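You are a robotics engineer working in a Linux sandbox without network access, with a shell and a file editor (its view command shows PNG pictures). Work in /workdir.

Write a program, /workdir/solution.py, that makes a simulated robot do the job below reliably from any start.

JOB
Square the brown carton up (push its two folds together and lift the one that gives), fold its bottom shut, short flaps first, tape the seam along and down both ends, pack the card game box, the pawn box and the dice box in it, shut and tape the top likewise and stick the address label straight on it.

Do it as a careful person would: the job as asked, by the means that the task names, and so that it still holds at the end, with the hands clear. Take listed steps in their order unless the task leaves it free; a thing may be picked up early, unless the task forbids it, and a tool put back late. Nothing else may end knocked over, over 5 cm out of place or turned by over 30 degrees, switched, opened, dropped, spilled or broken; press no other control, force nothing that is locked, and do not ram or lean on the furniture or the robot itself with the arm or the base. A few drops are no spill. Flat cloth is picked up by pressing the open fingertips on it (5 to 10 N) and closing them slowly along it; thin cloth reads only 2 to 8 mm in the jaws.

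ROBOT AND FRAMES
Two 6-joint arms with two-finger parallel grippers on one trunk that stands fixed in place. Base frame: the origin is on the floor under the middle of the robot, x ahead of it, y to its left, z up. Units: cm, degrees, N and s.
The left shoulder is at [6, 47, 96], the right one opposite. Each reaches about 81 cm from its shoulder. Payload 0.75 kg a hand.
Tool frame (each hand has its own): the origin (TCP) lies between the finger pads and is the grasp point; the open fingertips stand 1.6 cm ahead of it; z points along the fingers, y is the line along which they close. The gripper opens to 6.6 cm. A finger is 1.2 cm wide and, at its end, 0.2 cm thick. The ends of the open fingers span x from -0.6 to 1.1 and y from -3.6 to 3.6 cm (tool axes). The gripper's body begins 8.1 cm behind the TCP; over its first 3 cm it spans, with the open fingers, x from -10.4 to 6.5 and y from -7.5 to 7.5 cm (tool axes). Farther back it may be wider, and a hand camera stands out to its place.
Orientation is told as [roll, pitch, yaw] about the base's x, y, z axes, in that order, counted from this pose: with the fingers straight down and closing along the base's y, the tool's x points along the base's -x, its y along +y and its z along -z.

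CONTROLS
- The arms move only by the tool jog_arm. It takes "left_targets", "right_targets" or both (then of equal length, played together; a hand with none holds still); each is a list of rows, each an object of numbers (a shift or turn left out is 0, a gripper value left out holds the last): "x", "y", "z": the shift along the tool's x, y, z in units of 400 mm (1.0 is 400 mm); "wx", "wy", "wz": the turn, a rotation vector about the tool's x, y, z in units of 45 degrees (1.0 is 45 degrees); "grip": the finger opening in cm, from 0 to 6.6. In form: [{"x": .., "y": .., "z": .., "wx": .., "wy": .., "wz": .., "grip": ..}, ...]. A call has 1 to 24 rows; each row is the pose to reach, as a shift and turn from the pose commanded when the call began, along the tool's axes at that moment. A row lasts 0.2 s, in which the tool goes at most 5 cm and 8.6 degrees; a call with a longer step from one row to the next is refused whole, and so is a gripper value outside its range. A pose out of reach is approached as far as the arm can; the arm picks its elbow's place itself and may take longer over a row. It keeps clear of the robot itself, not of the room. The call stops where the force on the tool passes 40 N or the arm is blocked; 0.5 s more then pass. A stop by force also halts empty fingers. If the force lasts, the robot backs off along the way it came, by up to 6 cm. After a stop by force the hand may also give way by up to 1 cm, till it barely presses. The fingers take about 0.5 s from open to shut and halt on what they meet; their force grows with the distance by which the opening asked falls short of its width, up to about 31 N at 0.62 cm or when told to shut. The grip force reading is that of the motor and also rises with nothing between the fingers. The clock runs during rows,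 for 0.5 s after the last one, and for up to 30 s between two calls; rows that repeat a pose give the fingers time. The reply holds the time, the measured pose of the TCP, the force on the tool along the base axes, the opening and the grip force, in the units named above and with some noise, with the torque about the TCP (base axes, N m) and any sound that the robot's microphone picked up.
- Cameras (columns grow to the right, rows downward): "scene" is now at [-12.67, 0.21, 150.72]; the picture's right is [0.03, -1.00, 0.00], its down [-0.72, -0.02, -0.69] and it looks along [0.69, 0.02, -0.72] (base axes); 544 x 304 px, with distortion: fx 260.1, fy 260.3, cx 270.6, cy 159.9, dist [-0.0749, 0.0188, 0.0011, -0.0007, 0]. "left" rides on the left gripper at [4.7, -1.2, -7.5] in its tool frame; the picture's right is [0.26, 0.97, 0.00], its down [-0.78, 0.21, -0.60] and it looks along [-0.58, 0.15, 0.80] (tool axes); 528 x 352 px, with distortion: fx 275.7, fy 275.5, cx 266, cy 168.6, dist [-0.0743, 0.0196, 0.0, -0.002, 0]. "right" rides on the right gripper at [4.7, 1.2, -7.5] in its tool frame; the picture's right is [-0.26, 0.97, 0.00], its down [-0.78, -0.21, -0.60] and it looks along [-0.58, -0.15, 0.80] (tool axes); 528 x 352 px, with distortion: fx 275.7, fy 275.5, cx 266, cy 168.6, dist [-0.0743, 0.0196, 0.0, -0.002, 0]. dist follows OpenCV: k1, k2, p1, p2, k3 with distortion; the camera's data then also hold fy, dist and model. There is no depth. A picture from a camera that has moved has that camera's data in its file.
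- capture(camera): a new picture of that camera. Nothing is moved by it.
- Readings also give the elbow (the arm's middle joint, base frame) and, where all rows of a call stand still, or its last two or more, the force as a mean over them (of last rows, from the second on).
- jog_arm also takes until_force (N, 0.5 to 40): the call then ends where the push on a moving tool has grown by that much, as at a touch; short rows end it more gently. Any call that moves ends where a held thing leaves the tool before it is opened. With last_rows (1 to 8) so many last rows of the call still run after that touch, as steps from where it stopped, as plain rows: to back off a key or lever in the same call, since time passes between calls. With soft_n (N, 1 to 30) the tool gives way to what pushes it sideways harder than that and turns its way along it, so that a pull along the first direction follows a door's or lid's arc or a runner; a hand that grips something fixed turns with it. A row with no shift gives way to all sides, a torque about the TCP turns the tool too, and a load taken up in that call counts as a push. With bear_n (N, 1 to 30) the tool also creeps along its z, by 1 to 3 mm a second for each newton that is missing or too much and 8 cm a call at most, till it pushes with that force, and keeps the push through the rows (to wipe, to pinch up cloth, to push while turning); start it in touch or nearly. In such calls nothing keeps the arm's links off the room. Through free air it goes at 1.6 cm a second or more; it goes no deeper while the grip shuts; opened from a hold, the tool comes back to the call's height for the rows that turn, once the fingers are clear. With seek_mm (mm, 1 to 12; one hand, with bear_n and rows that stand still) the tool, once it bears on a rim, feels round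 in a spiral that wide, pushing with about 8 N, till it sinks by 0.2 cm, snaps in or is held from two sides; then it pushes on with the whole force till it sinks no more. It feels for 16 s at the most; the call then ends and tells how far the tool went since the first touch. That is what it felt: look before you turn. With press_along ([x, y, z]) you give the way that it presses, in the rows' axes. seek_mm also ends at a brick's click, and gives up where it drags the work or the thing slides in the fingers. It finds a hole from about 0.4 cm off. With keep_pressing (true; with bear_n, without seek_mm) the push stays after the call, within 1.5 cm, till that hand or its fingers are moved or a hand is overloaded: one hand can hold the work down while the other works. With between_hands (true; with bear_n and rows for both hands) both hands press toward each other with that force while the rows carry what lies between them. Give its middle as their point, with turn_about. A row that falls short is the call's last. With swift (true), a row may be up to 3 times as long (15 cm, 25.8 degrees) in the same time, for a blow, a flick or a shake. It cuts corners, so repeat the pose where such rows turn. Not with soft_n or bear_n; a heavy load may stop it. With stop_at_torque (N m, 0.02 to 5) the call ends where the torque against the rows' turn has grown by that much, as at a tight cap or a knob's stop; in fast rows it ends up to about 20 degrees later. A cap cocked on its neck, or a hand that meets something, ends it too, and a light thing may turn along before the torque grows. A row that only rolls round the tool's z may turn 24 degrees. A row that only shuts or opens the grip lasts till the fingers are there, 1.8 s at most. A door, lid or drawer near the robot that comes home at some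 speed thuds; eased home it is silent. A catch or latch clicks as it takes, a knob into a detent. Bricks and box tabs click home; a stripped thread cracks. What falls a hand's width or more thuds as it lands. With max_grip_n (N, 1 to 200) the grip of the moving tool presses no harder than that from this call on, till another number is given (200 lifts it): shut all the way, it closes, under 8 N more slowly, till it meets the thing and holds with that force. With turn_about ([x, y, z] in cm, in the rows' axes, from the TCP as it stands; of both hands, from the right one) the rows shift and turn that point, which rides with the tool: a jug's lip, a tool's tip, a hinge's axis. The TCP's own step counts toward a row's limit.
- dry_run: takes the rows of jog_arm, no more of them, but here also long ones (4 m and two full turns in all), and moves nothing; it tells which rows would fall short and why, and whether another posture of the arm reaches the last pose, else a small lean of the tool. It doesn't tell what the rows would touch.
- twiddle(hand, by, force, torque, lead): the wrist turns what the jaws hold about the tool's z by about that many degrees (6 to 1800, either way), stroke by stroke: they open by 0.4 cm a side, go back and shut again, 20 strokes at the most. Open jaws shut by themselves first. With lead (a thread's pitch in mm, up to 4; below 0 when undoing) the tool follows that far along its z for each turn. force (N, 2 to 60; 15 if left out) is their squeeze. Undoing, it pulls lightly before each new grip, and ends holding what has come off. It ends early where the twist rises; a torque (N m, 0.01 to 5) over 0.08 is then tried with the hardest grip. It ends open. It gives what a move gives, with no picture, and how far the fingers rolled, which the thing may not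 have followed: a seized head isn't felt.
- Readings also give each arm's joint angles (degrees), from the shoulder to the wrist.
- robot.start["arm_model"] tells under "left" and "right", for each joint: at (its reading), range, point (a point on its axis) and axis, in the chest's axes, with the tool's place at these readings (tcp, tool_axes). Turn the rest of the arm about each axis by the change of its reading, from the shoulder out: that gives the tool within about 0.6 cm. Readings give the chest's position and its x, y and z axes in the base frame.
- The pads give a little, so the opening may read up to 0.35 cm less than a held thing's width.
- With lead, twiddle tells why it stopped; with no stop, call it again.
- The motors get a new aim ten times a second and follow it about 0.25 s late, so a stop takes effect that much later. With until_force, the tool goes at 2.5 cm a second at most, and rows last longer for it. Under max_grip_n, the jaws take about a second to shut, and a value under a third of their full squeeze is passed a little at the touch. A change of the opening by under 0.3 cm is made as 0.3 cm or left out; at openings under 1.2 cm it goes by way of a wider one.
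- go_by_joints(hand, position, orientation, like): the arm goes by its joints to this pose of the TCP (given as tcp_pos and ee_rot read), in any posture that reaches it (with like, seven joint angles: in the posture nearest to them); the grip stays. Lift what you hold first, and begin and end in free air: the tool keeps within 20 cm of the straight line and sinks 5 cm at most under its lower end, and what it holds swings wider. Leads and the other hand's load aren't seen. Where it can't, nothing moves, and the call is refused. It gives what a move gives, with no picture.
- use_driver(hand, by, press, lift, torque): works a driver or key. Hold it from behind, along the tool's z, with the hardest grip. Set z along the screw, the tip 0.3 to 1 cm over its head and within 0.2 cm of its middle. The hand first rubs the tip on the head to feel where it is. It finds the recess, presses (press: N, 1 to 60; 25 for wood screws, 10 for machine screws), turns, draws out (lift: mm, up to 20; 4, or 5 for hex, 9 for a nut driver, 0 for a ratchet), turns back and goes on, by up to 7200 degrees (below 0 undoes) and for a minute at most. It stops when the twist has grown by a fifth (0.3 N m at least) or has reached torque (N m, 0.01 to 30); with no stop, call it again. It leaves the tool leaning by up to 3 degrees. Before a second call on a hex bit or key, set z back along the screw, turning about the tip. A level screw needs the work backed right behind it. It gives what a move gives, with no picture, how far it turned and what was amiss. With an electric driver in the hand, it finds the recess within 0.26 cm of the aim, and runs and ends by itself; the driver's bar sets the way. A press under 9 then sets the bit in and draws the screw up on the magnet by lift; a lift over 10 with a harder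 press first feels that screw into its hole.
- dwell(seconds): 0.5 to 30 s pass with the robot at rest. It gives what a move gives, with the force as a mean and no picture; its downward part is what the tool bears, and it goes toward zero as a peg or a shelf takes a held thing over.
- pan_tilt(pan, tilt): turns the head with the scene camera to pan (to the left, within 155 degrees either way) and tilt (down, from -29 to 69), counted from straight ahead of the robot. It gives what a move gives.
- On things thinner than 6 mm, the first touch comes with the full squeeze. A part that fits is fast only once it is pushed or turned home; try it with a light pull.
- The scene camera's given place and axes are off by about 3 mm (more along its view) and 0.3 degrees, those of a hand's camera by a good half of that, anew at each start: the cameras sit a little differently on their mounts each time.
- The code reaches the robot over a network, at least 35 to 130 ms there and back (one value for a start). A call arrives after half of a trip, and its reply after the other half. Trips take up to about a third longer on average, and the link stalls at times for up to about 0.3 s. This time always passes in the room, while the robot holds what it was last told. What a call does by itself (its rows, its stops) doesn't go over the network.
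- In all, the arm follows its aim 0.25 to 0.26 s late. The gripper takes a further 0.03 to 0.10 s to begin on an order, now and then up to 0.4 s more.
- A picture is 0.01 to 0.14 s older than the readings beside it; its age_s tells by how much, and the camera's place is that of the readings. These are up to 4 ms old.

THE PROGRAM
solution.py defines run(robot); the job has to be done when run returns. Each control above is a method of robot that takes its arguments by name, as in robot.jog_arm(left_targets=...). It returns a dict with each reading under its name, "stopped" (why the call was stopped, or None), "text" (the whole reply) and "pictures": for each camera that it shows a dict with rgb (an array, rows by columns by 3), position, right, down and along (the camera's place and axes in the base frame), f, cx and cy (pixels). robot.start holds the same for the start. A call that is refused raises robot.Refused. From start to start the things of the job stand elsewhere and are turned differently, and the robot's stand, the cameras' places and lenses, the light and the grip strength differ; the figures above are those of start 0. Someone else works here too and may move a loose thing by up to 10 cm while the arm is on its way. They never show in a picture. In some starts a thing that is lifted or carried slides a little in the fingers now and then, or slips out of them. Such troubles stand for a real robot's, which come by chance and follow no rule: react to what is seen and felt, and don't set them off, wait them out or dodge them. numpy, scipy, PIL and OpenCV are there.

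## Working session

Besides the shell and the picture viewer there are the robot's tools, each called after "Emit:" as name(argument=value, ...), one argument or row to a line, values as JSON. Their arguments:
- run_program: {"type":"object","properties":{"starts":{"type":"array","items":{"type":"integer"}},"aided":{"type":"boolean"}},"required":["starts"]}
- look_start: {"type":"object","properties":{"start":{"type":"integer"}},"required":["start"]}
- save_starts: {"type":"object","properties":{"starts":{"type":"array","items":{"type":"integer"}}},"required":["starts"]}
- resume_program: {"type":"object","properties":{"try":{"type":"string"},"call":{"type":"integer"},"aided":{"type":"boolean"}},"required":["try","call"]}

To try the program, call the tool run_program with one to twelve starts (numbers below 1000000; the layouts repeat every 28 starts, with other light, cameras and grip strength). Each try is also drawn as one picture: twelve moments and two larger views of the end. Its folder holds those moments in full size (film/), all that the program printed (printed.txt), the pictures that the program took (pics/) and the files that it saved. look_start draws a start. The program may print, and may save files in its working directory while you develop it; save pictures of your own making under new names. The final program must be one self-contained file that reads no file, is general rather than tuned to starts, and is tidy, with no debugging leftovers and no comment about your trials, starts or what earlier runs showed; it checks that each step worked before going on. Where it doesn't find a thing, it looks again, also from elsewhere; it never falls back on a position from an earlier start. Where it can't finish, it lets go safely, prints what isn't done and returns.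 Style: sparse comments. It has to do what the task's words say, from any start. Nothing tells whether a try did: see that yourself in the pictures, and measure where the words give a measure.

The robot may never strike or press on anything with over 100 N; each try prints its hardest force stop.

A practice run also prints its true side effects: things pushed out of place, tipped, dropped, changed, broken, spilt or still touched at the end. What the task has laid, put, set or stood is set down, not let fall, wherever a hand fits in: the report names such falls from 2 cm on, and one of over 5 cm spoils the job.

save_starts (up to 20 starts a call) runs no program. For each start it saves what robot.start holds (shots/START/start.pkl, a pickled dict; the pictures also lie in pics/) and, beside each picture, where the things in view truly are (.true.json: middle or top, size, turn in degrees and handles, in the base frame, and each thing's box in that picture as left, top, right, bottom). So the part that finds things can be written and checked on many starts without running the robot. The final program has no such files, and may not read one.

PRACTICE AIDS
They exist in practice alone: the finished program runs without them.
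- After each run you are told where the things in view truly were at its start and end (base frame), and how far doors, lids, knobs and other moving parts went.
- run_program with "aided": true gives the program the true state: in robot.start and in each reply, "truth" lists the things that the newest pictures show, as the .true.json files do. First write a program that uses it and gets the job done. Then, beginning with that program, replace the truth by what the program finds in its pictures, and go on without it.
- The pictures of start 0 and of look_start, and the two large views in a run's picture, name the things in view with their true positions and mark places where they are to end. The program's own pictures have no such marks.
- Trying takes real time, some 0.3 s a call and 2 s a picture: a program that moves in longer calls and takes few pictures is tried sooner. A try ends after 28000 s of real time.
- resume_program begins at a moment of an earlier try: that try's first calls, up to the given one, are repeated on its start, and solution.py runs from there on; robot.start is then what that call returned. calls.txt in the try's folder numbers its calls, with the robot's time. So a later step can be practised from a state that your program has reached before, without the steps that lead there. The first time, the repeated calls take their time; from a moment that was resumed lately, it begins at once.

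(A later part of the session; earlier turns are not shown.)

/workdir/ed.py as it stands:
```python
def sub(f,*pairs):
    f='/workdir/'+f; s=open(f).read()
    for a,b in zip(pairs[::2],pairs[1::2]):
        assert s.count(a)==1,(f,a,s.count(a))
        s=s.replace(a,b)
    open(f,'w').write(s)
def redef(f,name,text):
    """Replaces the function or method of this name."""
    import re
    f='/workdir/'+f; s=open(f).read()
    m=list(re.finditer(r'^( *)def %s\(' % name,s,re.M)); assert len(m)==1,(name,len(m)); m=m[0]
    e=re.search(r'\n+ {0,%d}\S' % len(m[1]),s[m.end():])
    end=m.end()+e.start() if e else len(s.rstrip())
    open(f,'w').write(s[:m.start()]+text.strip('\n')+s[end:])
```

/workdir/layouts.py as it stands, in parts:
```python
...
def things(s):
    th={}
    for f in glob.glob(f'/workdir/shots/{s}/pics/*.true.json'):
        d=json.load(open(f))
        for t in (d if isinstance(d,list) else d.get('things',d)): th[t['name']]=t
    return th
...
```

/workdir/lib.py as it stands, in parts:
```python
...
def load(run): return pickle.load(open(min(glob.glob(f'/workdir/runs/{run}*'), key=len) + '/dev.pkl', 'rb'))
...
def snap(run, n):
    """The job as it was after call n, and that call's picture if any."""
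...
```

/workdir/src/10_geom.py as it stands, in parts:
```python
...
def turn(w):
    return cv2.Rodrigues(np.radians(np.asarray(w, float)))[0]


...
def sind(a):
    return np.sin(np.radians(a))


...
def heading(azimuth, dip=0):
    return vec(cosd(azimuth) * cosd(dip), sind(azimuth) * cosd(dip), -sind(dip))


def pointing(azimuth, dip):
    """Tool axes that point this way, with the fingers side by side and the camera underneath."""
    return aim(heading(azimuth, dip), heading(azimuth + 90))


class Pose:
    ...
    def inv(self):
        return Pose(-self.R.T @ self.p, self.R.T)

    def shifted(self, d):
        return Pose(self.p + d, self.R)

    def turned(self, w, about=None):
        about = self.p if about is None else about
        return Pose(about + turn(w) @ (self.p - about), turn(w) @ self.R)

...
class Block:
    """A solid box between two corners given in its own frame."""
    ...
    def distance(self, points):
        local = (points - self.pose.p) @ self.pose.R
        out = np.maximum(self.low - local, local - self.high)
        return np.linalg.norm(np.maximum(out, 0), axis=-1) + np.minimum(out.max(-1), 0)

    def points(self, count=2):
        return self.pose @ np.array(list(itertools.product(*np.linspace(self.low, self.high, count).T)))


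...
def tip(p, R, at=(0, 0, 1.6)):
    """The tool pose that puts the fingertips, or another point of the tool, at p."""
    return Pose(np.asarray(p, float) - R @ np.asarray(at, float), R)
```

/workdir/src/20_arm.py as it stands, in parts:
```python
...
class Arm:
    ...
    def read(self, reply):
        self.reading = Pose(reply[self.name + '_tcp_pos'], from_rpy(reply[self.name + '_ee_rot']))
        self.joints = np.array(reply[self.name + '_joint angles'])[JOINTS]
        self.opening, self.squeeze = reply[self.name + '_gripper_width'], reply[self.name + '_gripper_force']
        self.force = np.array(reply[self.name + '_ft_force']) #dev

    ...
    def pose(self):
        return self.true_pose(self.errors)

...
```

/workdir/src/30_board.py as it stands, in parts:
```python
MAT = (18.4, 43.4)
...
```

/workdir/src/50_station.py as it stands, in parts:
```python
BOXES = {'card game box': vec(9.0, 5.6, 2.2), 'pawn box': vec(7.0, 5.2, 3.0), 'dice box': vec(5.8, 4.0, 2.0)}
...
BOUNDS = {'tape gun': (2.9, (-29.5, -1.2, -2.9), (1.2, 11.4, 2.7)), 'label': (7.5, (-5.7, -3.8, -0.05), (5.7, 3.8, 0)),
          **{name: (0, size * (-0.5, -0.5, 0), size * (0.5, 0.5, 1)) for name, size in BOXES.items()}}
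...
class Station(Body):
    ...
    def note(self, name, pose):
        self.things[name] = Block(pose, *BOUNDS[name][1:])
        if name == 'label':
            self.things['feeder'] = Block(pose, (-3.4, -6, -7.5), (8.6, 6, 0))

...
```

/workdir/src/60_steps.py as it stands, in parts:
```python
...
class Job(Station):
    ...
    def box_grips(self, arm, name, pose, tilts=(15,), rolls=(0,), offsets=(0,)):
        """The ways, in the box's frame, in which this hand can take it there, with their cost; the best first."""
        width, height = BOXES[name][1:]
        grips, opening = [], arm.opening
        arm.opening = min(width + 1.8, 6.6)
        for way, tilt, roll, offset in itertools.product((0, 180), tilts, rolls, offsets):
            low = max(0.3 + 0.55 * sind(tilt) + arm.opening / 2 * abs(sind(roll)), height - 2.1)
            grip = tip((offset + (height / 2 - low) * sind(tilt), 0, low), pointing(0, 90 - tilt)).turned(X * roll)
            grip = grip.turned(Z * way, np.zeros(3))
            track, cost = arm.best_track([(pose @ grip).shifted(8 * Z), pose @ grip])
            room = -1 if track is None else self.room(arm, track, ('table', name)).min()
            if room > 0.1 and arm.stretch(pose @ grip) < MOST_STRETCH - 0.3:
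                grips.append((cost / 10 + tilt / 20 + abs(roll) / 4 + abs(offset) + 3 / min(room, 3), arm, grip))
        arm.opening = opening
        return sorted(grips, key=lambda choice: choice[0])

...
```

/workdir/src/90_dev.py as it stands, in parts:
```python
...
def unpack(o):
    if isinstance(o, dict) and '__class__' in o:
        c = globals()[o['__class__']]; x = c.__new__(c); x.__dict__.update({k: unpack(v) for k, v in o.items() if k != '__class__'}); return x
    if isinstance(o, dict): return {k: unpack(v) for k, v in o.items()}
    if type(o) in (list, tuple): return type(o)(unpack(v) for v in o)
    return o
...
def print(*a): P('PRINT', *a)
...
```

View /workdir/tmp/m.png

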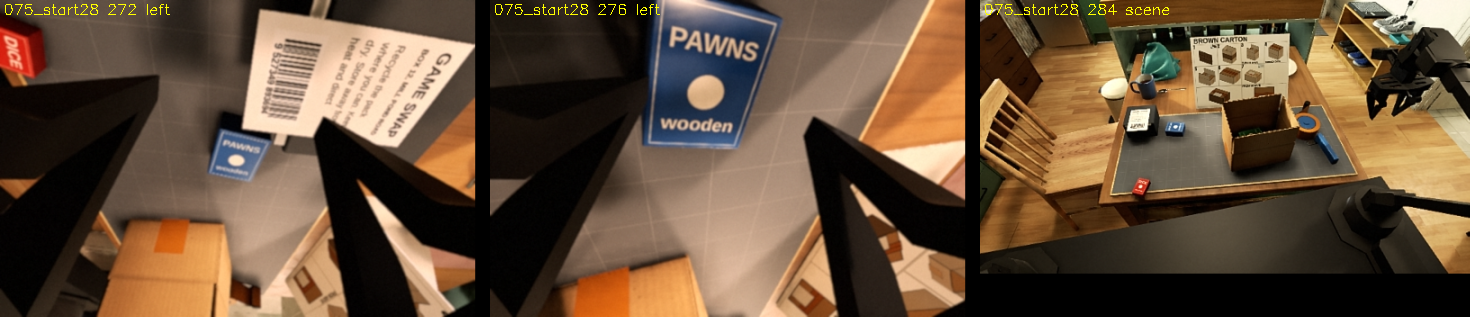

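```bash
cd /workdir && cat src/50_station.py
```

```text
BOXES = {'card game box': vec(9.0, 5.6, 2.2), 'pawn box': vec(7.0, 5.2, 3.0), 'dice box': vec(5.8, 4.0, 2.0)}
COLOURS = {'tape gun': 'blue', 'label': 'white', 'card game box': 'green', 'pawn box': 'blue', 'dice box': 'red',
           'carton': 'brown'}
# For each rigid thing: how high its frame lies over the board, and its corners in that frame.
BOUNDS = {'tape gun': (2.9, (-29.5, -1.2, -2.9), (1.2, 11.4, 2.7)), 'label': (7.5, (-5.7, -3.8, -0.05), (5.7, 3.8, 0)),
          **{name: (0, size * (-0.5, -0.5, 0), size * (0.5, 0.5, 1)) for name, size in BOXES.items()}}


def coloured_shape(name):
    """Faces and edge weights of the part of a thing that has its colour: of the gun, the handle and the hub."""
    if name != 'tape gun':
        return box_faces(*BOUNDS[name][1:]), np.full((6, 4), 0.25 if name == 'label' else 0.5)
    hub = [vec(-10.5, 6, 2.6) + 3.7 * np.array([0 * X, *(heading(a + b) for b in (0, 22.5, 45))]) for a in range(0, 360, 45)]
    return np.vstack([box_faces((-29.5, 2.1, -1.6), (-16.5, 4.6, 1.6)), hub]), np.array([[0.5] * 4] * 6 + [[0, 1, 1, 0]] * 8)


class Station(Body):
    """Finds the things on the board and keeps track of them."""

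    def look(self, arm, slack=0.7, learn=True):
        """A picture of this hand's camera, placed by the board's lines where they show."""
        camera = self.picture(arm.name).at(arm.camera_pose())
        found = locate_camera(camera, self.board, slack)
        if found is None:
            return camera
        if learn:
            arm.learn(*found)
        expected = np.diag(np.repeat([0.6 * slack, 0.3 * slack], 3) ** 2)
        change = expected @ np.linalg.solve(expected + found[1], found[0].minus(arm.camera_pose()))
        return camera.at(arm.camera_pose().nudged(change))

    def park(self, *arms):
        for arm in arms:
            pose = Pose((24, 52 * arm.side, 108), DOWN)
            if np.linalg.norm(pose.p - arm.goal.p) > 2:
                self.reach(arm, pose)

    def views(self, arms):
        """Pictures of the board, from the head and then from the hands that are free to move."""
        self.park(*arms)
        yield self.picture('scene')
        yield self.picture('scene')
        for arm in arms:
            for y in (28, 8) if arm is self.left else (-42, -18):
                self.reach(arm, Pose((30, y, 112), DOWN), grip=6.6)
                yield self.look(arm)
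            self.park(arm)

    def get_bearings(self):
        for arm in self.arms:
            self.jump(arm, arm.solve(Pose((30, 38 * arm.side, 108), DOWN), arm.joints)[0])
        self.park(*self.arms)
        for pan, tilt in ((-12, 50), (0, 45), (-25, 55)):
            self.take(self.robot.pan_tilt(pan=pan, tilt=tilt))
            self.backdrop = self.picture('scene')
            self.board = find_board(self.backdrop)
            if self.board:
                break
        else:
            raise Failed('the packing board was not found')
        self.things['leaflet'] = Block(self.board, (24, -60, 0), (60, 60, 26))
        views = {self.right: [((40, -42, 100), (0, 20, 0)), ((45, -30, 97), (20, 0, 90)), ((40, -18, 99), (10, -5, -50))],
                 self.left: [((36, 22, 100), (-10, 20, 0)), ((45, 22, 99), (-5, 0, -90)), ((40, 16, 99), (-25, 0, 40))]}
        for k in range(3):
            self.drive({arm: [Pose(poses[k][0], from_rpy(poses[k][1]))] for arm, poses in views.items()}, spin=40)
            for arm in views:
                self.look(arm, slack=(3, 1.5, 1.5)[k])
        for arm in views:
            if np.sqrt(np.diag(arm.doubt)[:6]).max() > 1.5:
                raise Failed(f'the {arm.name} camera could not be placed on the board')

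    def hidden(self, camera):
        """The pixels that the robot may cover."""
        solids = []
        for arm in self.arms:
            if camera.name == arm.name:
                solids += [arm.pose @ finger_points(arm.opening, side, 0.15) for side in (-1, 1)]
            elif camera.name == 'scene':
                points, radii = arm.hull(arm.joints + arm.errors[:6])
                solids += [arm.pose @ HAND, *(arm.pose @ finger_points(arm.opening, side, 0.5) for side in (-1, 1))]
                solids += [middle + 5 * np.vstack([camera.pose.R.T, -camera.pose.R.T]) for middle in points[radii > 0]]
        return camera.covered(solids)

    def sight(self, camera, name):
        mat = self.board @ (np.random.default_rng(0).uniform(-1, 1, (3000, 3)) * (*MAT, 0))
        colours = np.nan_to_num(camera.sample(mat))
        colours = colours[(saturation(colours) < 0.3) & (colours.min(1) > 40)]
        grey = np.median(colours, 0) if len(colours) > 20 else np.full(3, 110.0)
        evidence = likeness(camera, COLOURS[name], grey)
        if name == 'carton' and camera.name == 'scene':
            # Wood is brown too, so beside the mat only what has changed counts.
            change = cv2.GaussianBlur(np.log((camera.image + 10) / (self.backdrop.image + 10)), (0, 0), 0.7)
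            change = np.linalg.norm(change - np.median(change, (0, 1)), axis=-1)
            wood = likeness(self.backdrop, 'brown', grey) > -0.5
            wood &= ~camera.covered([Block(self.board, (-MAT[0], -MAT[1], 0), (*MAT, 0)).points()])
            evidence[wood] = np.minimum(evidence, np.clip(4 * change - 0.8, -0.5, 0.5))[wood]
        if name == 'carton' and 'tape gun' in self.things:
            evidence[camera.covered([Block(self.things['tape gun'].pose, (-16, 0, -2.9), (-5, 12, 2.7)).points()])] *= 0.1
        if name == 'pawn box' and 'tape gun' in self.things:
            parts = np.split(self.things['tape gun'].pose @ coloured_shape('tape gun')[0].reshape(-1, 3), [24])
            evidence[cv2.dilate(camera.covered(parts).astype(np.uint8), np.ones((5, 5))) > 0] = -1
        return Sight(camera, evidence, self.hidden(camera))

    def note(self, name, pose):
        self.things[name] = Block(pose, *BOUNDS[name][1:])
        if name == 'label':
            self.things['feeder'] = Block(pose, (-3.4, -6, -7.5), (8.6, 6, 0))

    def locate(self, camera, name, near=None):
        """The pose of a thing that lies level, near a given one or anywhere on the board; None if it doesn't show."""
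        sight, (faces, weights) = self.sight(camera, name), coloured_shape(name)
        if near:
            faces, weights, z = faces[:6], weights[:6], near.p[2]
            groups = [[(*near.p[:2], near.yaw + yaw) for yaw in (range(-90, 90, 15) if name in BOXES else [0])]]
        else:
            middle, z = faces[:6].mean((0, 1)), TABLE + BOUNDS[name][0]
            groups = [[(*(p - turn(Z * yaw) @ middle)[:2], yaw) for yaw in range(-90, 270 if name == 'tape gun' else 90, 15)]
                      for p in sight.patches(self.board, z + middle[2], np.ptp(faces[:6], axis=(0, 1))[:2].mean())]
        fits = [flat_pose(*search(lambda x: sight.score(flat_pose(*x, z) @ faces, weights), guesses, vec(0.7, 0.7, 7)), z)
                for guesses in groups]
        if name == 'label' and not near:
            # Unlike a patch of sun, the label has the black front of its feeder under it.
            fits = [pose for pose in fits if camera.sample(pose @ np.linspace((-3.4, -3, -5), (-3.4, 3, -5), 9)).mean() < 55]
        pose = max(fits, key=lambda pose: sight.quality(pose @ faces), default=None)
        self.seen = (sight.quality(pose @ faces), sight, (pose @ faces, weights)) if pose else (0, sight, None) #dev
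        return pose if pose and sight.quality(pose @ faces) > (0.45 if near else 0.8 if name == 'label' else 0.65) else None

    def find(self, name, arms=None, camera=None):
        """Looks whether the thing is still where it was, and else for its new place."""
        was = self.things[name].pose if name in self.things else None
        for camera in itertools.chain([camera] if camera else [], self.views(self.arms if arms is None else arms)):
            pose = was and self.locate(camera, name, was)
            if pose and np.linalg.norm(pose.p - was.p) < 1.2:
                return
            pose = self.locate(camera, name)
            TP(self, name, pose) #dev
            if pose:
                return self.note(name, pose)
        raise Failed(f'the {name} was not found')

    def lookout(self, arm, target, axes, then=()):
        """Brings the hand, turned about as the axes are, to where its camera has the target in full view."""
        poses = []
        for tilt, distance in itertools.product((10, 0, -15, 25), (22, 27)):
            upright = aim(-Z, axes[:, 1]) @ turn(-Y * tilt)
            poses.append(tip(target, upright, arm.eye @ (distance * Z)))
        costs = [self.effort(arm, [pose, *then[:1]]) + arm.best_track([pose, *then])[1] / 2 + k for k, pose in enumerate(poses)]
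        self.reach(arm, poses[np.argmin(costs)], then, grip=6.6)

    def confirm(self, arm, name, close=False):
        """The exact pose of a thing that this hand's camera has to see about where it was."""
        was, middle = self.things[name].pose, coloured_shape(name)[0][:6].mean((0, 1))
        pose = self.locate(self.picture(arm.name).at(arm.camera_pose()) if close else self.look(arm), name, was)
        TP(self, name, pose) #dev
        if pose:
            self.note(name, pose)
        slack = 2 if not close else 0.8 if name in BOXES else 1.1
        if not pose or np.linalg.norm(pose @ middle - was @ middle) > slack or abs(pose.minus(was)[2]) > 10 * slack:
            raise Failed(f'the {name} has moved')
        return pose

    def expect(self, carton, *maybe):
        """Notes how the carton should be now, and how else it may be if the step has failed."""
        self.carton, self.maybe, self.things['carton'] = carton, maybe, carton.block()
        return carton

    def locate_carton(self, camera, like, sides=()):
        """Score and state of a carton that lies or stands as the given one does; fits the flaps of these sides."""
        sight, flaps = self.sight(camera, 'carton'), like.flaps.copy()
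        frame, steps = like.pose if like.upright else like.base, vec(1, 1, 4, 5)
        play = 2.4 if like.sealed or min(flaps[:2]) > 55 else 65
        expected = vec(*frame.p[:2], frame.yaw, like.angle)

        def made(x):
            if like.upright:
                return Carton.standing(*x[:3], np.clip(x[3], 90 - play, 90 + play), flaps, like.sealed)
            return Carton.lying(flat_pose(*x[:3]), np.clip(x[3], 2, 135))

        def score(x):
            surprise = np.r_[5 * np.tanh((x - expected) / steps / 3), 7 * np.tanh((flaps - like.flaps) / 20)]
            return sight.score(*made(x).shape()) - surprise @ surprise

        def flap_score(side, angle):
            flaps[side] = angle
            return score(x)

        x = search(score, expected + np.array(list(itertools.product((-1.2, 0, 1.2), repeat=4))) * steps, steps)
        if sight.quality(made(x).shape()[0]) < 0.75 or np.abs((x - expected) / steps).max() > 2:
            angles = {like.angle, 90 - play * 0.6, 90 + play * 0.6} if like.upright else (4, 30, 55, 80)
            guesses = [(*(self.board @ vec(a, b, 0))[:2], frame.yaw + yaw, angle) for a in range(-16, 13, 4)
                       for b in range(-20, 25, 4) for yaw in range(-45, 46, 15) for angle in angles]
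            x = max(x, search(score, guesses, 2 * steps), key=score)
        for side in 2 * sides:
            flaps[side] = max(range(-9, 112 if side in ENDS else 91, 3), key=lambda angle: flap_score(side, angle))
            x = climb(score, x, steps / 2)
        self.seen = sight.quality(made(x).shape()[0]), sight, made(x).shape() #dev
        return (score(x), made(x)) if sight.quality(made(x).shape()[0]) > 0.5 else (-np.inf, None)

    def see_carton(self, sides=(), arms=None):
        self.things['carton'] = self.carton.block()
        for camera in self.views(self.arms if arms is None else arms):
            fits = [self.locate_carton(camera, like, sides) for like in (self.carton, *self.maybe)]
            carton = max(fits, key=lambda fit: fit[0])[1]
            if self.maybe: P('  scores', [round(f[0], 0) for f in fits]); self.locate_carton(camera, carton or self.carton) #dev
            carton = TS(self, carton, carton or self.carton, sides) #dev
            if carton:
                return self.expect(carton)
        raise Failed('the carton was not found')

    def shows_inside(self, name):
        """Whether the right hand's camera sees this box in the open carton; glare may hide it from one place."""
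        arm, top = self.right, self.carton.rim.shifted(FLAP * Z)
        for eye in ((-5, 0, 15), (3, 3, 15)):
            poses = [top @ Pose(R=turn(Z * way)) @ tip(eye, pointing(0, 112), arm.eye.p) for way in (0, 180)]
            self.reach(arm, min(poses, key=lambda pose: self.effort(arm, [pose])), grip=6.6)
            camera = self.picture(arm.name).at(arm.camera_pose())
            inside = camera.covered([Block(self.carton.pose, (-10, -7.5, 0), (10, 7.5, 0)).points()])
            inside &= (camera.image.max(-1) > 45) & ~self.hidden(camera)
            count = (self.sight(camera, name).coarse[inside] > (-0.9 if COLOURS[name] == 'green' else 0)).sum()
            P('  inside', count); INSIDE(self) #dev
            if count > 300:
                return True
        return False

    def fallen_in(self, name):
        """Looks for a box that has left the hand, and tells whether it is in the carton."""
        if self.shows_inside(name):
            return True
        self.find(name)
        if self.carton.block().distance(self.things[name].pose.p + Z) < 0:
            del self.things[name]
        return name not in self.things

    def watch_carton(self, sides=(), slack=1.2):
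        """Looks at the carton past the hands, which stay where they are; it has to be about as expected."""
        seen = self.locate_carton(self.picture('scene'), self.carton, sides)[1]
        seen = TS(self, seen, self.carton, sides) #dev
        miss = (seen or self.carton).pose.minus(self.carton.pose)
        if np.linalg.norm(miss[3:]) > slack or abs(miss[2]) > 5 * slack:
            raise Failed('the carton has moved')
        return seen or self.carton

    def survey(self):
        self.get_bearings()
        camera = next(self.views(self.arms))
        for name in BOUNDS:
            self.find(name, camera=camera)
        self.gun_home = self.things['tape gun'].pose
        self.expect(Carton.lying(self.board, 2))
        self.see_carton()

    def spot(self, azimuth, y=-14):
        """Where the carton can stand, turned this way, nearest to where the hands work best."""
        others = [block.points(4) for name, block in self.things.items() if name in (*BOUNDS, 'feeder')]

        def cost(pose):
            room = Carton(pose).block().distance(np.vstack([*others, np.zeros(3)])).min()
            overhang = max(0, -10.5 - (self.board.inv() @ pose.p)[0])
            return np.hypot(1.5 * (pose.p[0] - 43), pose.p[1] - y) + 5 * max(0, 2.5 - room) + 5 * overhang

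        return min((flat_pose(a, b, azimuth) for a in range(39, 50) for b in range(y - 8, y + 11)), key=cost)
```

```bash
cd /workdir && sed -n 150,433p src/20_arm.py
```

```text
    def true_pose(self, errors):
        change = self.chain(self.joints + errors[:6])[0].minus(self.chain(self.joints)[0])
        return self.reading.nudged(change).shifted(errors[12:])

    @property
    def pose(self):
        return self.true_pose(self.errors)

    @property
    def eye(self):
        return self.mount.nudged(self.errors[6:12])

    def camera_pose(self, errors=None):
        errors = self.errors if errors is None else errors
        return self.true_pose(errors) @ self.mount.nudged(errors[6:12])

    def learn(self, seen, spread):
        """Kalman update with a camera pose measured on the board."""
        noise = spread + np.diag(np.repeat([0.15, 0.08], 3) ** 2)
        errors = self.errors.copy()
        for _ in range(2):
            guess = self.camera_pose(errors)
            H = np.array([self.camera_pose(errors + 0.1 * e).minus(guess) * 10 for e in np.eye(len(errors))]).T
            gain = self.doubt @ H.T @ np.linalg.inv(H @ self.doubt @ H.T + noise)
            errors = self.errors + gain @ (seen.minus(guess) + H @ (errors - self.errors))
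        change = errors - self.errors
        self.errors, self.doubt = errors, self.doubt - gain @ H @ self.doubt
        self.goal_joints = self.goal_joints + change[:6]
        self.goal = self.chain(self.goal_joints)[0].shifted(errors[12:])

    def levers(self, q):
        tool, points, axes = self.chain(q)
        return np.cross(axes, tool @ self.contact - points) / 100

    def torques(self, q):
        """What the weight of the arm and its load puts on each joint (kg m)."""
        tool, points, axes = self.chain(q)
        masses = ((0.8, 0.35 * points[1] + 0.65 * points[2], 2), (0.75, (points[2] + tool @ (-20 * Z)) / 2, 3),
                  (0.8, tool @ (-11 * Z), 6), (self.load[0], tool @ self.load[1], 6))
        return sum(mass * np.cross(axes, at - points)[:, 2] * (np.arange(6) < joints) for mass, at, joints in masses) / -100

    def needed_strain(self):
        """How far to lead the soft joints so that they stop giving way to the present load."""
        miss = self.goal_joints - self.joints - self.errors[:6]
        return np.clip(self.strain + 0.8 * miss, -MOST_STRAIN, MOST_STRAIN)

    def plan(self, poses, push, strain, ramp):
        """For each pose the push (N), the joint angles, the side of their friction, and the pose to command."""
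        q, lead, steps = self.goal_joints, self.lead, []
        efforts = np.linspace(np.r_[self.push, self.strain], np.r_[push, strain], ramp + 1)
        for k, pose in enumerate(poses):
            push, strain = np.split(efforts[min(k + 1, ramp)], [3])
            after, miss = self.solve(pose, q)
            if miss > 1.5:
                raise Failed(f'the {self.name} hand cannot reach {np.round(pose.p)}')
            torques = self.torques(after)
            q, lead = after, np.clip(lead + 6 * (after - q), -1, 1)
            ahead = lead * (LAG + LOAD_LAG * np.abs(torques)) - SAG * torques + self.trim
            ahead = ahead + self.levers(q) @ push / STIFFNESS + strain
            steps.append((pose, push, strain, q, lead, self.chain(q - self.errors[:6] + ahead)[0]))
        return steps

    def row(self, command, grip):
        local = self.command.inv() @ command
        values = np.r_[local.p / 40, turn_of(local.R) / 45]
        row = dict(zip(('x', 'y', 'z', 'wx', 'wy', 'wz'), map(float, values)))
        return row if grip is None else dict(row, grip=float(grip))


def short_steps(plans):
    """Splits the steps whose commands lie farther apart than a row may go."""
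    short, last = {arm: [] for arm in plans}, {arm: arm.command for arm in plans}
    for steps in zip(*plans.values()):
        gaps = [step[-1].minus(last[arm]) for arm, step in zip(plans, steps)]
        count = int(max(max(np.linalg.norm(g[:3]) / 8.4, np.linalg.norm(g[3:]) / 4.8) for g in gaps)) + 1
        for arm, step in zip(plans, steps):
            short[arm] += [(*step[:-1], last[arm].toward(step[-1], (i + 1) / count)) for i in range(count)]
            last[arm] = step[-1]
    return short


def spare_room(room, wanted):
    """How much more room than wanted there is all along a track; near a cramped end, less will do."""
    rise = 0.3 * np.arange(len(room)) - 0.5
    return (room - np.minimum(wanted, np.minimum(room[0] + rise, room[-1] + rise[::-1]))).min()


class Body:
    """Both arms and the cameras, moved along paths of true poses."""

    def __init__(self, robot):
        self.robot = robot
        self.left, self.right = Arm('left', robot.start), Arm('right', robot.start)
        self.arms, self.sounds = (self.left, self.right), ''
        self.things = {'table': Block(Pose(), (0, -99, 0), (150, 99, TABLE)),
                       'stand': Block(Pose(), (-40, -60, 0), (21, 60, 83.5))}

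    def take(self, reply):
        for arm in self.arms:
            arm.read(reply)
            if reply['stopped']:
                arm.restart()
        self.sounds += str(reply.get('heard') or '')
        return reply

    def heard(self, sound):
        """Whether this sound has come since the last time of asking."""
        found, self.sounds = sound in self.sounds, self.sounds.replace(sound, '')
        return found

    def drive(self, paths, speed=15.0, grip=None, push=None, firm=False, spin=32.0, **options):
        """Plays {arm: poses} together at this speed (cm/s), each hand pushing with the force given for it."""
        fine, ramp = {arm: [arm.goal] for arm in paths}, 0
        pushes = {arm: np.zeros(3) if push is None else push.get(arm, np.zeros(3)) for arm in paths}
        change = max(np.linalg.norm(pushes[arm] - arm.push) for arm in paths)
        for k in range(max(map(len, paths.values()))):
            legs = {arm: (fine[arm][-1], poses[min(k, len(poses) - 1)]) for arm, poses in paths.items()}
            gaps = [b.minus(a) for a, b in legs.values()]
            count = max(max(np.linalg.norm(g[3:]) / speed, np.linalg.norm(g[:3]) / spin) for g in gaps)
            count = max(1, int(np.ceil(max(count / 0.2, 0 if k else change / 2.5) - 1e-6)))
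            ramp = ramp or count
            for arm, (a, b) in legs.items():
                fine[arm] += [a.toward(b, (i + 1) / count) for i in range(count)]
        plans = {arm: arm.plan(poses[1:], pushes[arm], arm.needed_strain() * firm, ramp) for arm, poses in fine.items()}
        self.play(plans, grip if isinstance(grip, dict) else dict.fromkeys(paths, grip), options)

    def play(self, plans, grips, options):
        losses = 0
        while any(plans.values()):
            plans = short_steps(plans)
            rows = {arm.name + '_targets': [arm.row(step[-1], grips.get(arm)) for step in steps[:24]]
                    for arm, steps in plans.items()}
            stopped = self.take(self.robot.jog_arm(**rows, **options))['stopped']
            # A pad that comes off the card also counts as a thing lost, so the opening decides.
            row = stopped and re.search(r'row (\d+)', stopped)
            done = int(row[1]) - 1 if row else 0 if stopped else 24
            for arm, steps in plans.items():
                arm.trail += [step[3] for step in steps[:done:4]]
                if not stopped:
                    arm.goal, arm.push, arm.strain, arm.goal_joints, arm.lead, arm.command = steps[:24][-1]
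            self.check_holds()
            losses += bool(stopped)
            if stopped and ('left the tool' not in stopped or losses > 5):
                raise Failed(stopped)
            plans = {arm: steps[done:] for arm, steps in plans.items()}

    def move(self, arm, *poses, **options):
        self.drive({arm: poses}, **options)

    def glide(self, arm, *stops):
        """Moves gently through these joint angles."""
        stops = [arm.goal_joints, *stops]
        track = np.vstack([np.linspace(a, b, int(np.abs(b - a).max() / 24) + 2)[1:] for a, b in zip(stops, stops[1:])])
        self.move(arm, *(arm.chain(q)[0].shifted(arm.errors[12:]) for q in track), spin=41)

    def settle(self, *arms, within=0.2, tries=2):
        """Trims the command until the readings are at the goal; for free air only."""
        for _ in range(tries):
            misses = {arm: arm.goal.minus(arm.pose) for arm in arms}
            off = [arm for arm, m in misses.items() if np.linalg.norm(m * np.repeat([0.2, 1], 3)) > within]
            if not off:
                return
            for arm in off:
                miss = arm.goal_joints - arm.joints - arm.errors[:6]
                miss[np.abs(miss) < 0.12] = 0
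                arm.trim = np.clip(arm.trim + 0.7 * miss * (np.abs(arm.lead) == 1), -1.5, 1.5)
                arm.lead = np.where(miss == 0, arm.lead, np.sign(miss))
            self.drive({arm: [arm.goal] for arm in off})

    def grip(self, arm, opening, force=200):
        rows = {arm.name + '_targets': [arm.row(arm.command, opening)] * 2}
        self.take(self.robot.jog_arm(**rows, max_grip_n=force))

    def seize(self, arm, name, least, most, force=200):
        """Shuts the fingers on a thing, which has to keep them so far apart."""
        self.grip(arm, 0, force)
        S(arm) #dev
        if not least <= arm.opening <= most:
            raise Failed(f'the fingers missed the {name}')
        arm.held, arm.trail = (name, least), [arm.goal_joints]

    def release(self, arm, opening):
        arm.empty()
        self.grip(arm, opening)

    def check_holds(self):
        for arm in self.arms:
            if arm.held and arm.opening < 0.8 * arm.held[1]:
                name = arm.held[0]
                arm.empty()
                raise Failed(f'the {name} slipped out of the fingers')

    def let_go(self):
        """Takes back what the hands carry, opens them and draws them clear."""
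        paths = {}
        for arm in self.arms:
            with contextlib.suppress(Failed):
                for q in arm.trail[::-1] if arm.held else ():
                    self.jump(arm, q)
            arm.empty()
            back = Z if arm.goal.R[2, 2] < -0.85 else unit(0.3 * Z - arm.goal.R[:, 2])
            paths[arm], q = [arm.goal] * 3, arm.goal_joints
            for distance in range(2, 25, 2):
                if self.room(arm, [q])[0] > (3 if distance > 10 else 9):
                    break
                q, miss = arm.solve(arm.goal.shifted(distance * back), q)
                paths[arm] += [arm.goal.shifted(distance * back)] * int(miss < 1)
        with contextlib.suppress(Failed):
            self.drive(paths, speed=8, grip=6.6, max_grip_n=200)

    def room(self, arm, track, ignore=()):
        """For each set of joint angles, the least distance between this arm and anything else."""
        other = self.left if arm is self.right else self.right
        others, reach = other.hull(other.goal_joints)
        blocks = [block for name, block in self.things.items() if name not in ignore]
        return np.array([min((cdist(points, others) - reach - radii[:, None]).min() - 1,
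                             *((block.distance(points) - radii).min() for block in blocks))
                         for points, radii in map(arm.hull, track)])

    def effort(self, arm, poses, *touched):
        """How awkward and how cramped it is for this arm to follow the poses."""
        track, cost = arm.best_track(poses)
        if track is None:
            return cost
        room = self.room(arm, track, ('table', *touched))
        return cost + 8 * max(0, 2.5 - room.min()) + 6 * np.mean(np.maximum(0, 3.5 - room) ** 2)

    def jump(self, arm, q, splits=3):
        """Goes by the joints, which also makes the commanded pose known."""
        aimed = np.clip(q - arm.errors[:6] - SAG * arm.torques(q), *(arm.limits + [0.5, -0.5]).T)
        command = arm.chain(aimed)[0]
        try:
            reply = self.robot.go_by_joints(hand=arm.name, position=command.p.tolist(),
                                            orientation=to_rpy(command.R).tolist(), like=np.insert(aimed, 2, 0).tolist())
        except self.robot.Refused as refusal:
            if not splits:
                raise Failed(f'the {arm.name} arm would not move: {refusal}')
            self.jump(arm, (arm.goal_joints + q) / 2, splits - 1)
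            return self.jump(arm, q, splits - 1)
        stopped = self.take(reply)['stopped']
        arm.restart(None if stopped else command)
        arm.trim, arm.trail = np.zeros(6), arm.trail + [arm.goal_joints]
        self.check_holds()
        if stopped:
            raise Failed(f'the {arm.name} arm was stopped: {stopped}')

    def travel(self, arm, goal):
        """Goes to these joint angles, over and around what is in the way."""
        start, chance = arm.goal_joints, np.random.default_rng(0)
        up, out = vec(0, -12, 0, 0, 0, 0), vec(-15, 0, 0, 0, 0, 0)
        routes = [[]] + [[start + a * up + c * out, goal + b * up + c * out]
                         for c in (0, 1, 3) for a, b in ((1, 1), (2, 2), (3, 3), (1, 3), (3, 1))]
        routes += [[start + up, (start + goal) / 2 + 2 * up + chance.normal(0, 30, 6), goal + up] for _ in range(30)]
        best = (-np.inf, None, None)
        for route in routes:
            stops = [start, *np.clip(np.reshape(route, (-1, 6)), *arm.bounds), goal]
            legs = [np.linspace(a, b, int(np.abs(b - a) @ (1, 1, 0.8, 0.4, 0.4, 0.2) / 4) + 2)
                    for a, b in zip(stops, stops[1:])]
            room = self.room(arm, np.vstack(legs))
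            best = max(best, (spare_room(room, 3.5), room, stops), key=lambda choice: choice[0])
            if best[0] > 0:
                break
        _, room, stops = best
        if spare_room(room, 1.3) < -0.3:
            raise Failed(f'the {arm.name} arm found no free way')
        for q in stops[1:]:
            self.jump(arm, q)

    def reach(self, arm, pose, then=(), **options):
        """Goes through free air to the pose, in a posture from which the further poses can be followed."""
        track, _ = arm.best_track([pose, *then])
        if track is None:
            raise Failed(f'the {arm.name} arm has no posture for the work at {np.round(pose.p)}')
        arm.opening = max(arm.opening, options.get('grip', 0))
        straight = arm.follow(arm.goal_joints, [arm.goal, pose])
        direct = straight is not None and np.abs(straight[-1] - track[0]).max() < 20 and not arm.adrift
        if direct:
            direct = spare_room(self.room(arm, straight), 2.5) > 0 and np.abs(np.diff(straight, axis=0)).max() < 16
        if not direct:
            self.travel(arm, track[0])
        self.move(arm, pose, **{'speed': 20, 'spin': 40, **options})

    def picture(self, name):
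        return Camera(name, self.robot.capture(camera=name)['pictures'][name])
```

```bash
cd /workdir && cat > tmp/t.py <<'E'
from lib import *
import glob
for run in sorted(r.split('/')[-1] for r in glob.glob('runs/06[78]_*')+glob.glob('runs/07*')):
    try: d=load(run)
    except Exception: continue
    last={}
    for e in d['log']:
        for n in (*BOXES,'blue tape gun','address label'):
            t=e['truth'].get(n)
            if t:
                c=np.array(t['centre'])
                if n in last and np.linalg.norm(c-last[n][0])>2 and abs(c[2]-last[n][0][2])<0.05 and c[2]<78.9 and t['tilt']==0:
                    print(run[-10:], e['n'], n[:4], last[n][0][:2], last[n][1], '->', c[:2], t['yaw'], e['fn'][-5:-3])
                last[n]=(c,t['yaw'])
    load.cache_clear()
E
python3 -c "exec(open('tmp/t.py').read())"; grep -n "def insist" -A32 src/60_steps.py; grep -n "MOST_STRETCH\|def stretch" -A1 src/20_arm.py | head -20
```

```text
67_start13 255 card [ 42.  -24.2] 0.0 -> [ 45.4 -23.8] 5.0 ['insist', 'pack']
067_start2 270 pawn [45.4 19.9] -74.0 -> [41.5 23.4] -75.0 ['relay', 'pick']
067_start2 272 pawn [40.6 24.1] -75.0 -> [39.1 25.5] -75.0 ['relay', 'pick']
068_start4 274 card [ 38.9 -20.3] -180.0 -> [ 42.3 -19.8] -175.0 ['insist', 'pack']
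70_start17 252 card [ 44.2 -25.9] 1.0 -> [ 47.2 -25.3] 10.0 ['pack', 'push_aside']
70_start17 300 dice [29.  18.1] 44.0 -> [31.9 10.8] 43.0 ['relay', 'pick']
070_start8 264 card [ 43.9 -26. ] 1.0 -> [ 46.7 -25.5] 11.0 ['pack', 'push_aside']
72_start10 332 dice [33.5  3.6] 115.0 -> [31.7  8.9] 115.0 ['put_in', 'pick']
72_start12 289 pawn [36.9  2.8] -8.0 -> [35.9  4.6] -7.0 ['lookout', 'reach']
072_start9 161 blue [ 44. -58.] 110.0 -> [ 44.3 -54.9] 15.0 ['take_gun', 'tidy_gun']
072_start9 309 card [ 43.8 -26.3] 1.0 -> [ 46.7 -26. ] 6.0 ['pack', 'push_aside']
73_start14 250 card [ 44.4 -26.2] -1.0 -> [ 47.6 -25.6] 10.0 ['pack', 'push_aside']
73_start19 37 card [38.  17.5] -91.0 -> [38.2 19.9] -95.0 ['insist', 'square_up']
73_start19 40 card [38.2 19.9] -95.0 -> [37.5 22.3] -93.0 ['set_up', 'insist']
73_start19 49 card [37.6 22.7] -93.0 -> [37.6 25.1] -94.0 ['insist', 'square_up']
73_start19 306 card [ 44.4 -20. ] -2.0 -> [ 47.4 -19.5] 5.0 ['pack', 'push_aside']
074_start1 255 card [ 44.1 -25.6] 179.0 -> [ 47.1 -25.2] -173.0 ['pack', 'push_aside']
74_start19 308 card [ 44.4 -19.8] -1.0 -> [ 47.5 -19.3] 7.0 ['pack', 'push_aside']
074_start7 269 card [ 45.  -25.4] 0.0 -> [ 47.9 -24.9] 10.0 ['pack', 'push_aside']
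75_start28 278 pawn [54.   5.1] -16.0 -> [56.8  3.9] -16.0 ['put_in', 'relay']
75_start30 272 card [ 46.4 -17.8] 177.0 -> [ 49.3 -17.3] -173.0 ['pack', 'push_aside']
75_start34 260 card [ 44.2 -24.9] 0.0 -> [ 47.1 -24.4] 9.0 ['pack', 'push_aside']
75_start34 428 blue [ 52.3 -43.4] 14.0 -> [ 56.3 -44.7] 14.0 ['seal', 'take_gun']
75_start34 459 blue [ 56.3 -44.6] 14.0 -> [ 50.7 -43.5] 16.0 ['take_gun', 'tidy_gun']
75_start41 276 card [ 44.2 -24.1] -1.0 -> [ 47.2 -23.7] 7.0 ['pack', 'push_aside']
75_start41 327 dice [43.5 24.8] 152.0 -> [47.5 22.3] 151.0 ['relay', 'pick']
75_start41 328 dice [47.5 22.3] 151.0 -> [50.6 20.4] 153.0 ['relay', 'pick']
27:    def insist(self, step, sides=(), tries=4):
28-        """Does a step; where it fails, clears the hands, looks anew and does it again."""
29-        for attempt in range(tries):
30-            try:
31-                if attempt:
32-                    self.let_go()
33-                    self.maybe += tuple(self.carton.variants(sides))
34-                    self.see_carton(sides)
35-                return step()
36-            except Failed as trouble:
37-                if attempt == tries - 1:
38-                    raise
39-                print(f'{trouble}; trying again')
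40-                TROUBLE(self) #dev
41-
42-    def closed_in(self, way):
43-        """How much nearer to each other the hands have come than they were sent, along this way from left to right."""
44-        return sum(arm.side * (arm.pose.p - arm.goal.p) @ way for arm in self.arms)
45-
46-    def square_up(self, forces):
47-        """Pushes the folds together, lifts the right one and bends it on past square, against the spring-back."""
48-        left, right = self.arms
49-        start, first, force = self.carton.base, self.carton.angle if self.carton.angle > 7 else 2, next(forces)
50-        across = start.R @ Y
51-        shift = min(max(start.p[1] + 17, 6), (self.board.inv() @ start.p)[1] + 9)
52-
53-        def base(angle):
54-            return start.shifted(-across * np.interp(angle, (45, 60, 75, 88), (0, min(shift, 7), min(shift, 12), shift)))
55-
56-        def stop(angle, lean, off=0.0, up=0.0):
57-            tilt = np.interp(angle, (15, 45, 60, 75, 88), (22, 28, 35, 40, 44))
58-            axes = turn(Z * lean[0]) @ turn(-Y * lean[1]) @ aim(heading(-90, 90 - tilt), X)
59-            touch = vec(-2.5, LONG / 2 + 0.3 + off, 1.1 * sind(tilt) + angle / 90 + up)
4:MOST_STRETCH = 59.4
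5-# Degrees by which a joint trails: by friction alone, and per kg m of load by friction and by giving way.
--
77:    def stretch(self, pose):
78-        """The distance from the shoulder to the wrist."""
--
84:        if stretch < MOST_STRETCH:
85-            return pose
--
87:        return pose.turned(unit(axis) * min(10, np.degrees((stretch - MOST_STRETCH) / np.linalg.norm(axis))), point)
88-
--
105:        if self.stretch(pose) > MOST_STRETCH + 4:
106-            return []
```

```bash
cd /workdir && grep -n "def turned" -A5 src/10_geom.py && grep -n "^def tip" -A4 src/*.py && python3 - <<'E'
exec(open('ed.py').read())
sub('src/60_steps.py', """            grip = tip((offset + (height / 2 - low) * sind(tilt), 0, low), pointing(0, 90 - tilt)).turned(X * roll)
""", """            grip = tip((offset + (height / 2 - low) * sind(tilt), 0, low), turn(X * roll) @ pointing(0, 90 - tilt))
""")
E
cat > tmp/cover.py <<'E'
from lib import *
import sys, time
rng=np.random.default_rng(int(sys.argv[1]))
runs=['075_start28','074_start1','075_start30','068_start3','068_start4','068_start5','075_start34','074_start7','070_start8','072_start9','072_start10','072_start11','074_start12','075_start41','073_start14','073_start15','070_start16','070_start17','073_start18','074_start19'][int(sys.argv[1])::2]
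tot=bad=0
for run in runs:
    d=load(run); n=next(e['n'] for e in d['log'] if e['call']=='capture' and e['fn'][-3]=='put_in')
    j,_=snap(run,n)
    for name in BOXES:
        was=j.things[name].pose; k=0
        while k<4:
            p=was.shifted(heading(rng.uniform(0,360))*rng.uniform(5,10))
            out=Block(p,*BOUNDS[name][1:]).points(3)
            if min(b.distance(out).min() for key,b in j.things.items() if key not in ('table',name))<0.5 or not (np.abs(j.board.inv()@out)[:,:2]<MAT+np.array([1,1])).all(): continue
            k+=1; tot+=1; j.note(name,p)
            grips=[c for arm in j.arms for c in j.box_grips(arm,name,p,(0,15,30,42))] or [c for arm in j.arms for c in j.box_grips(arm,name,p,(0,15,30,42),(0,-9,9,-17,17),(0,-1.8,1.8))]
            if not grips:
                bad+=1; near=min((round(b.distance(out).min(),1),key) for key,b in j.things.items() if key not in ('table',name))
                print(run[-4:],name[:4],np.round(p.p[:2]),round(p.yaw),'r',round(np.hypot(p.p[0]-6,p.p[1]-47)),near,flush=True)
        del j.things[name]
    load.cache_clear()
print(bad,tot)
E
export OMP_NUM_THREADS=1 OPENBLAS_NUM_THREADS=1; cp tmp/cover.py cover.py; (timeout 550 python3 cover.py 0 > tmp/c0.txt 2>&1 & timeout 550 python3 cover.py 1 > tmp/c1.txt 2>&1; wait); cat tmp/c0.txt tmp/c1.txt
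```

```text
94:    def turned(self, w, about=None):
95-        about = self.p if about is None else about
96-        return Pose(about + turn(w) @ (self.p - about), turn(w) @ self.R)
97-
98-    def nudged(self, x):
99-        return Pose(self.p + x[3:6], turn(x[:3]) @ self.R)
src/10_geom.py:210:def tip(p, R, at=(0, 0, 1.6)):
src/10_geom.py-211-    """The tool pose that puts the fingertips, or another point of the tool, at p."""
src/10_geom.py-212-    return Pose(np.asarray(p, float) - R @ np.asarray(at, float), R)
--
src/45_tape.py:18:def tipped(gun, angle):
src/45_tape.py-19-    """The tool's pose when it has raised the lying gun about its nose by this angle."""
src/45_tape.py-20-    return gun.turned(gun.R @ Y * angle, gun @ vec(1.0, -0.5, -2.9)) @ gun_grip(angle)
src/45_tape.py-21-
src/45_tape.py-22-
rt28 pawn [59. -1.] -106 r 71 (np.float64(7.5), 'feeder')
rt28 pawn [60.  6.] -106 r 67 (np.float64(0.6), 'feeder')
Traceback (most recent call last):
  File "/workdir/cover.py", line 7, in <module>
    d=load(run); n=next(e['n'] for e in d['log'] if e['call']=='capture' and e['fn'][-3]=='put_in')
                   ~~~~^^^^^^^^^^^^^^^^^^^^^^^^^^^^^^^^^^^^^^^^^^^^^^^^^^^^^^^^^^^^^^^^^^^^^^^^^^^^
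StopIteration
Traceback (most recent call last):
  File "/workdir/cover.py", line 7, in <module>
    d=load(run); n=next(e['n'] for e in d['log'] if e['call']=='capture' and e['fn'][-3]=='put_in')
                   ~~~~^^^^^^^^^^^^^^^^^^^^^^^^^^^^^^^^^^^^^^^^^^^^^^^^^^^^^^^^^^^^^^^^^^^^^^^^^^^^
StopIteration
```

```bash
cd /workdir && sed -i "s/n=next(e\['n'\] for e in d\['log'\] if e\['call'\]=='capture' and e\['fn'\]\[-3\]=='put_in')/n=next(e['n'] for e in d['log'] if 'lookout' in e['fn'] and 'pick' in e['fn'])-1/" cover.py; export OMP_NUM_THREADS=1 OPENBLAS_NUM_THREADS=1; (timeout 560 python3 cover.py 0 > tmp/c0.txt 2>&1 & timeout 560 python3 cover.py 1 > tmp/c1.txt 2>&1; wait); cat tmp/c0.txt tmp/c1.txt | sed 's/np.float64//'
```

```text
Traceback (most recent call last):
  File "/workdir/cover.py", line 7, in <module>
    d=load(run); n=next(e['n'] for e in d['log'] if 'lookout' in e['fn'] and 'pick' in e['fn'])-1
                   ~~~~^^^^^^^^^^^^^^^^^^^^^^^^^^^^^^^^^^^^^^^^^^^^^^^^^^^^^^^^^^^^^^^^^^^^^^^^
StopIteration
Traceback (most recent call last):
  File "/workdir/cover.py", line 10, in <module>
    was=j.things[name].pose; k=0
        ~~~~~~~~^^^^^^
KeyError: 'card game box'
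```

```bash
cd /workdir && sed -i "s/n=next(e\['n'\] for e in d\['log'\] if 'lookout' in e\['fn'\] and 'pick' in e\['fn'\])-1/n=next(e['n'] for e in d['log'] if 'confirm' in e['fn'] and 'pick' in e['fn'])/; s/    j,_=snap(run,n)/    j,_=snap(run,n)\n    for a in j.arms: a.goal=Pose((24,52*a.side,108),DOWN); a.goal_joints=a.solve(a.goal,vec(0,0,0,0,90,0))[0]/" cover.py; export OMP_NUM_THREADS=1 OPENBLAS_NUM_THREADS=1; (timeout 560 python3 cover.py 0 > tmp/c0.txt 2>&1 & timeout 560 python3 cover.py 1 > tmp/c1.txt 2>&1; wait); cat tmp/c0.txt tmp/c1.txt | sed 's/np.float64//'
```

```text
rt28 pawn [59. -1.] -106 r 71 ((7.5), 'feeder')
rt28 pawn [60.  6.] -106 r 67 ((0.6), 'feeder')
rt12 pawn [68.  9.] -18 r 73 ((4.0), 'feeder')
rt14 pawn [60. -7.] 42 r 76 ((7.1), 'leaflet')
4 120
0 120
```

```bash
cd /workdir && cat > tmp/t.py <<'E'
from lib import *
import glob
out={}
for run in sorted(r.split('/')[-1] for r in glob.glob('runs/07[2-5]*')):
    d=load(run)
    for e in d['log']:
        if 'seize' in e['fn'] and ('pick' in e['fn'] or 'take_gun' in e['fn']):
            old=unpack(pickle.loads(d['snaps'][e['n']-1]))
            a=min((old['left'],old['right']),key=lambda a:a.pose.p[2])
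            out.setdefault(e['fn'][-3],[]).append((round(a.pose.p[2]-a.goal.p[2],2), round(np.linalg.norm((a.pose.p-a.goal.p)[:2]),2)))
    load.cache_clear()
for k,v in out.items(): print(k,len(v),np.sort(np.array(v)[:,0])[[0,1,-5,-4,-3,-2,-1]] if len(v)>5 else v, np.sort(np.array(v)[:,1])[-4:])
E
python3 -c "exec(open('tmp/t.py').read())"; grep -n "def tidy_gun" -A42 src/60_steps.py
```

```text
take_gun 33 [-0.32 -0.19  0.04  0.06  0.06  0.06  0.09] [0.16 0.18 0.18 0.33]
pick 84 [-0.44 -0.27  0.19  0.22  0.35  0.44  2.58] [0.29 0.33 0.4  0.56]
tidy_gun 2 [(np.float64(-0.03), np.float64(0.16)), (np.float64(-0.06), np.float64(0.15))] [0.15 0.16]
261:    def tidy_gun(self):
262-        """Where the gun has got out of its place, draws it back there with its nose trailing."""
263-        arm = self.right
264-
265-        def way():
266-            gun = self.things['tape gun'].pose
267-            grips = [gun_grip(0) @ Pose(R=turn(Z * roll)) for roll in (0, 180)]
268-            grips = [grip.turned(Y * lean, grip @ (1.6 * Z)) for grip in grips for lean in (0, -25, 25)]
269-            guns = [gun.shifted(8 * Z), gun, *(gun.toward(self.gun_home, t).shifted(Z) for t in np.linspace(0, 1, 5)),
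270-                    self.gun_home, self.gun_home.shifted(8 * Z)]
271-            return min(([pose @ grip for pose in guns] for grip in grips),
272-                       key=lambda poses: self.effort(arm, poses, 'tape gun') + 60 * poses[0].R[2, 2])
273-
274-        self.find('tape gun', [arm])
275-        away = self.gun_home.inv() @ self.things['tape gun'].pose
276-        if abs(away.yaw) < 14 and np.linalg.norm(away @ GUN_PIVOT - GUN_PIVOT) < 3.5:
277-            return
278-        poses = way()
279-        self.lookout(arm, poses[1].p, poses[1].R, poses)
280-        self.confirm(arm, 'tape gun')
281-        poses = way()
282-        self.reach(arm, poses[0], poses[1:], grip=5.5)
283-        self.move(arm, poses[1], speed=6)
284-        self.seize(arm, 'tape gun', 1.7, 3.2, 12)
285-        self.move(arm, *poses[2:-1], speed=6)
286-        self.release(arm, 5.5)
287-        self.note('tape gun', self.gun_home)
288-        self.move(arm, poses[-1], speed=8)
289-        self.find('tape gun', [arm])
290-
291-    def take_gun(self):
292-        """Grips the handle lightly, lets the gun swing down in the fingers and then holds it fast."""
293-        arm = self.right
294-
295-        def way(twist, nearer):
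296-            gun = self.things['tape gun'].pose
297-            askew, eased = gun.turned(Z * twist, gun @ GUN_PIVOT), gun.turned(Z * twist) @ Pose(-nearer * X)
298-            poses = [tipped(askew, 0), tipped(askew, 3)] + [tipped(eased, angle) for angle in np.linspace(5, GUN_TILT, 6)]
299-            return [poses[0].shifted(8 * Z), *poses, poses[-1].shifted(6 * Z - 2 * X)]
300-
301-        def easiest():
302-            """At the end of the wrist's roll or of the arm's reach, the gun is first turned or drawn nearer a little."""
303-            best = min(itertools.product(range(-12, 13, 4), range(0, 10, 3)),
```

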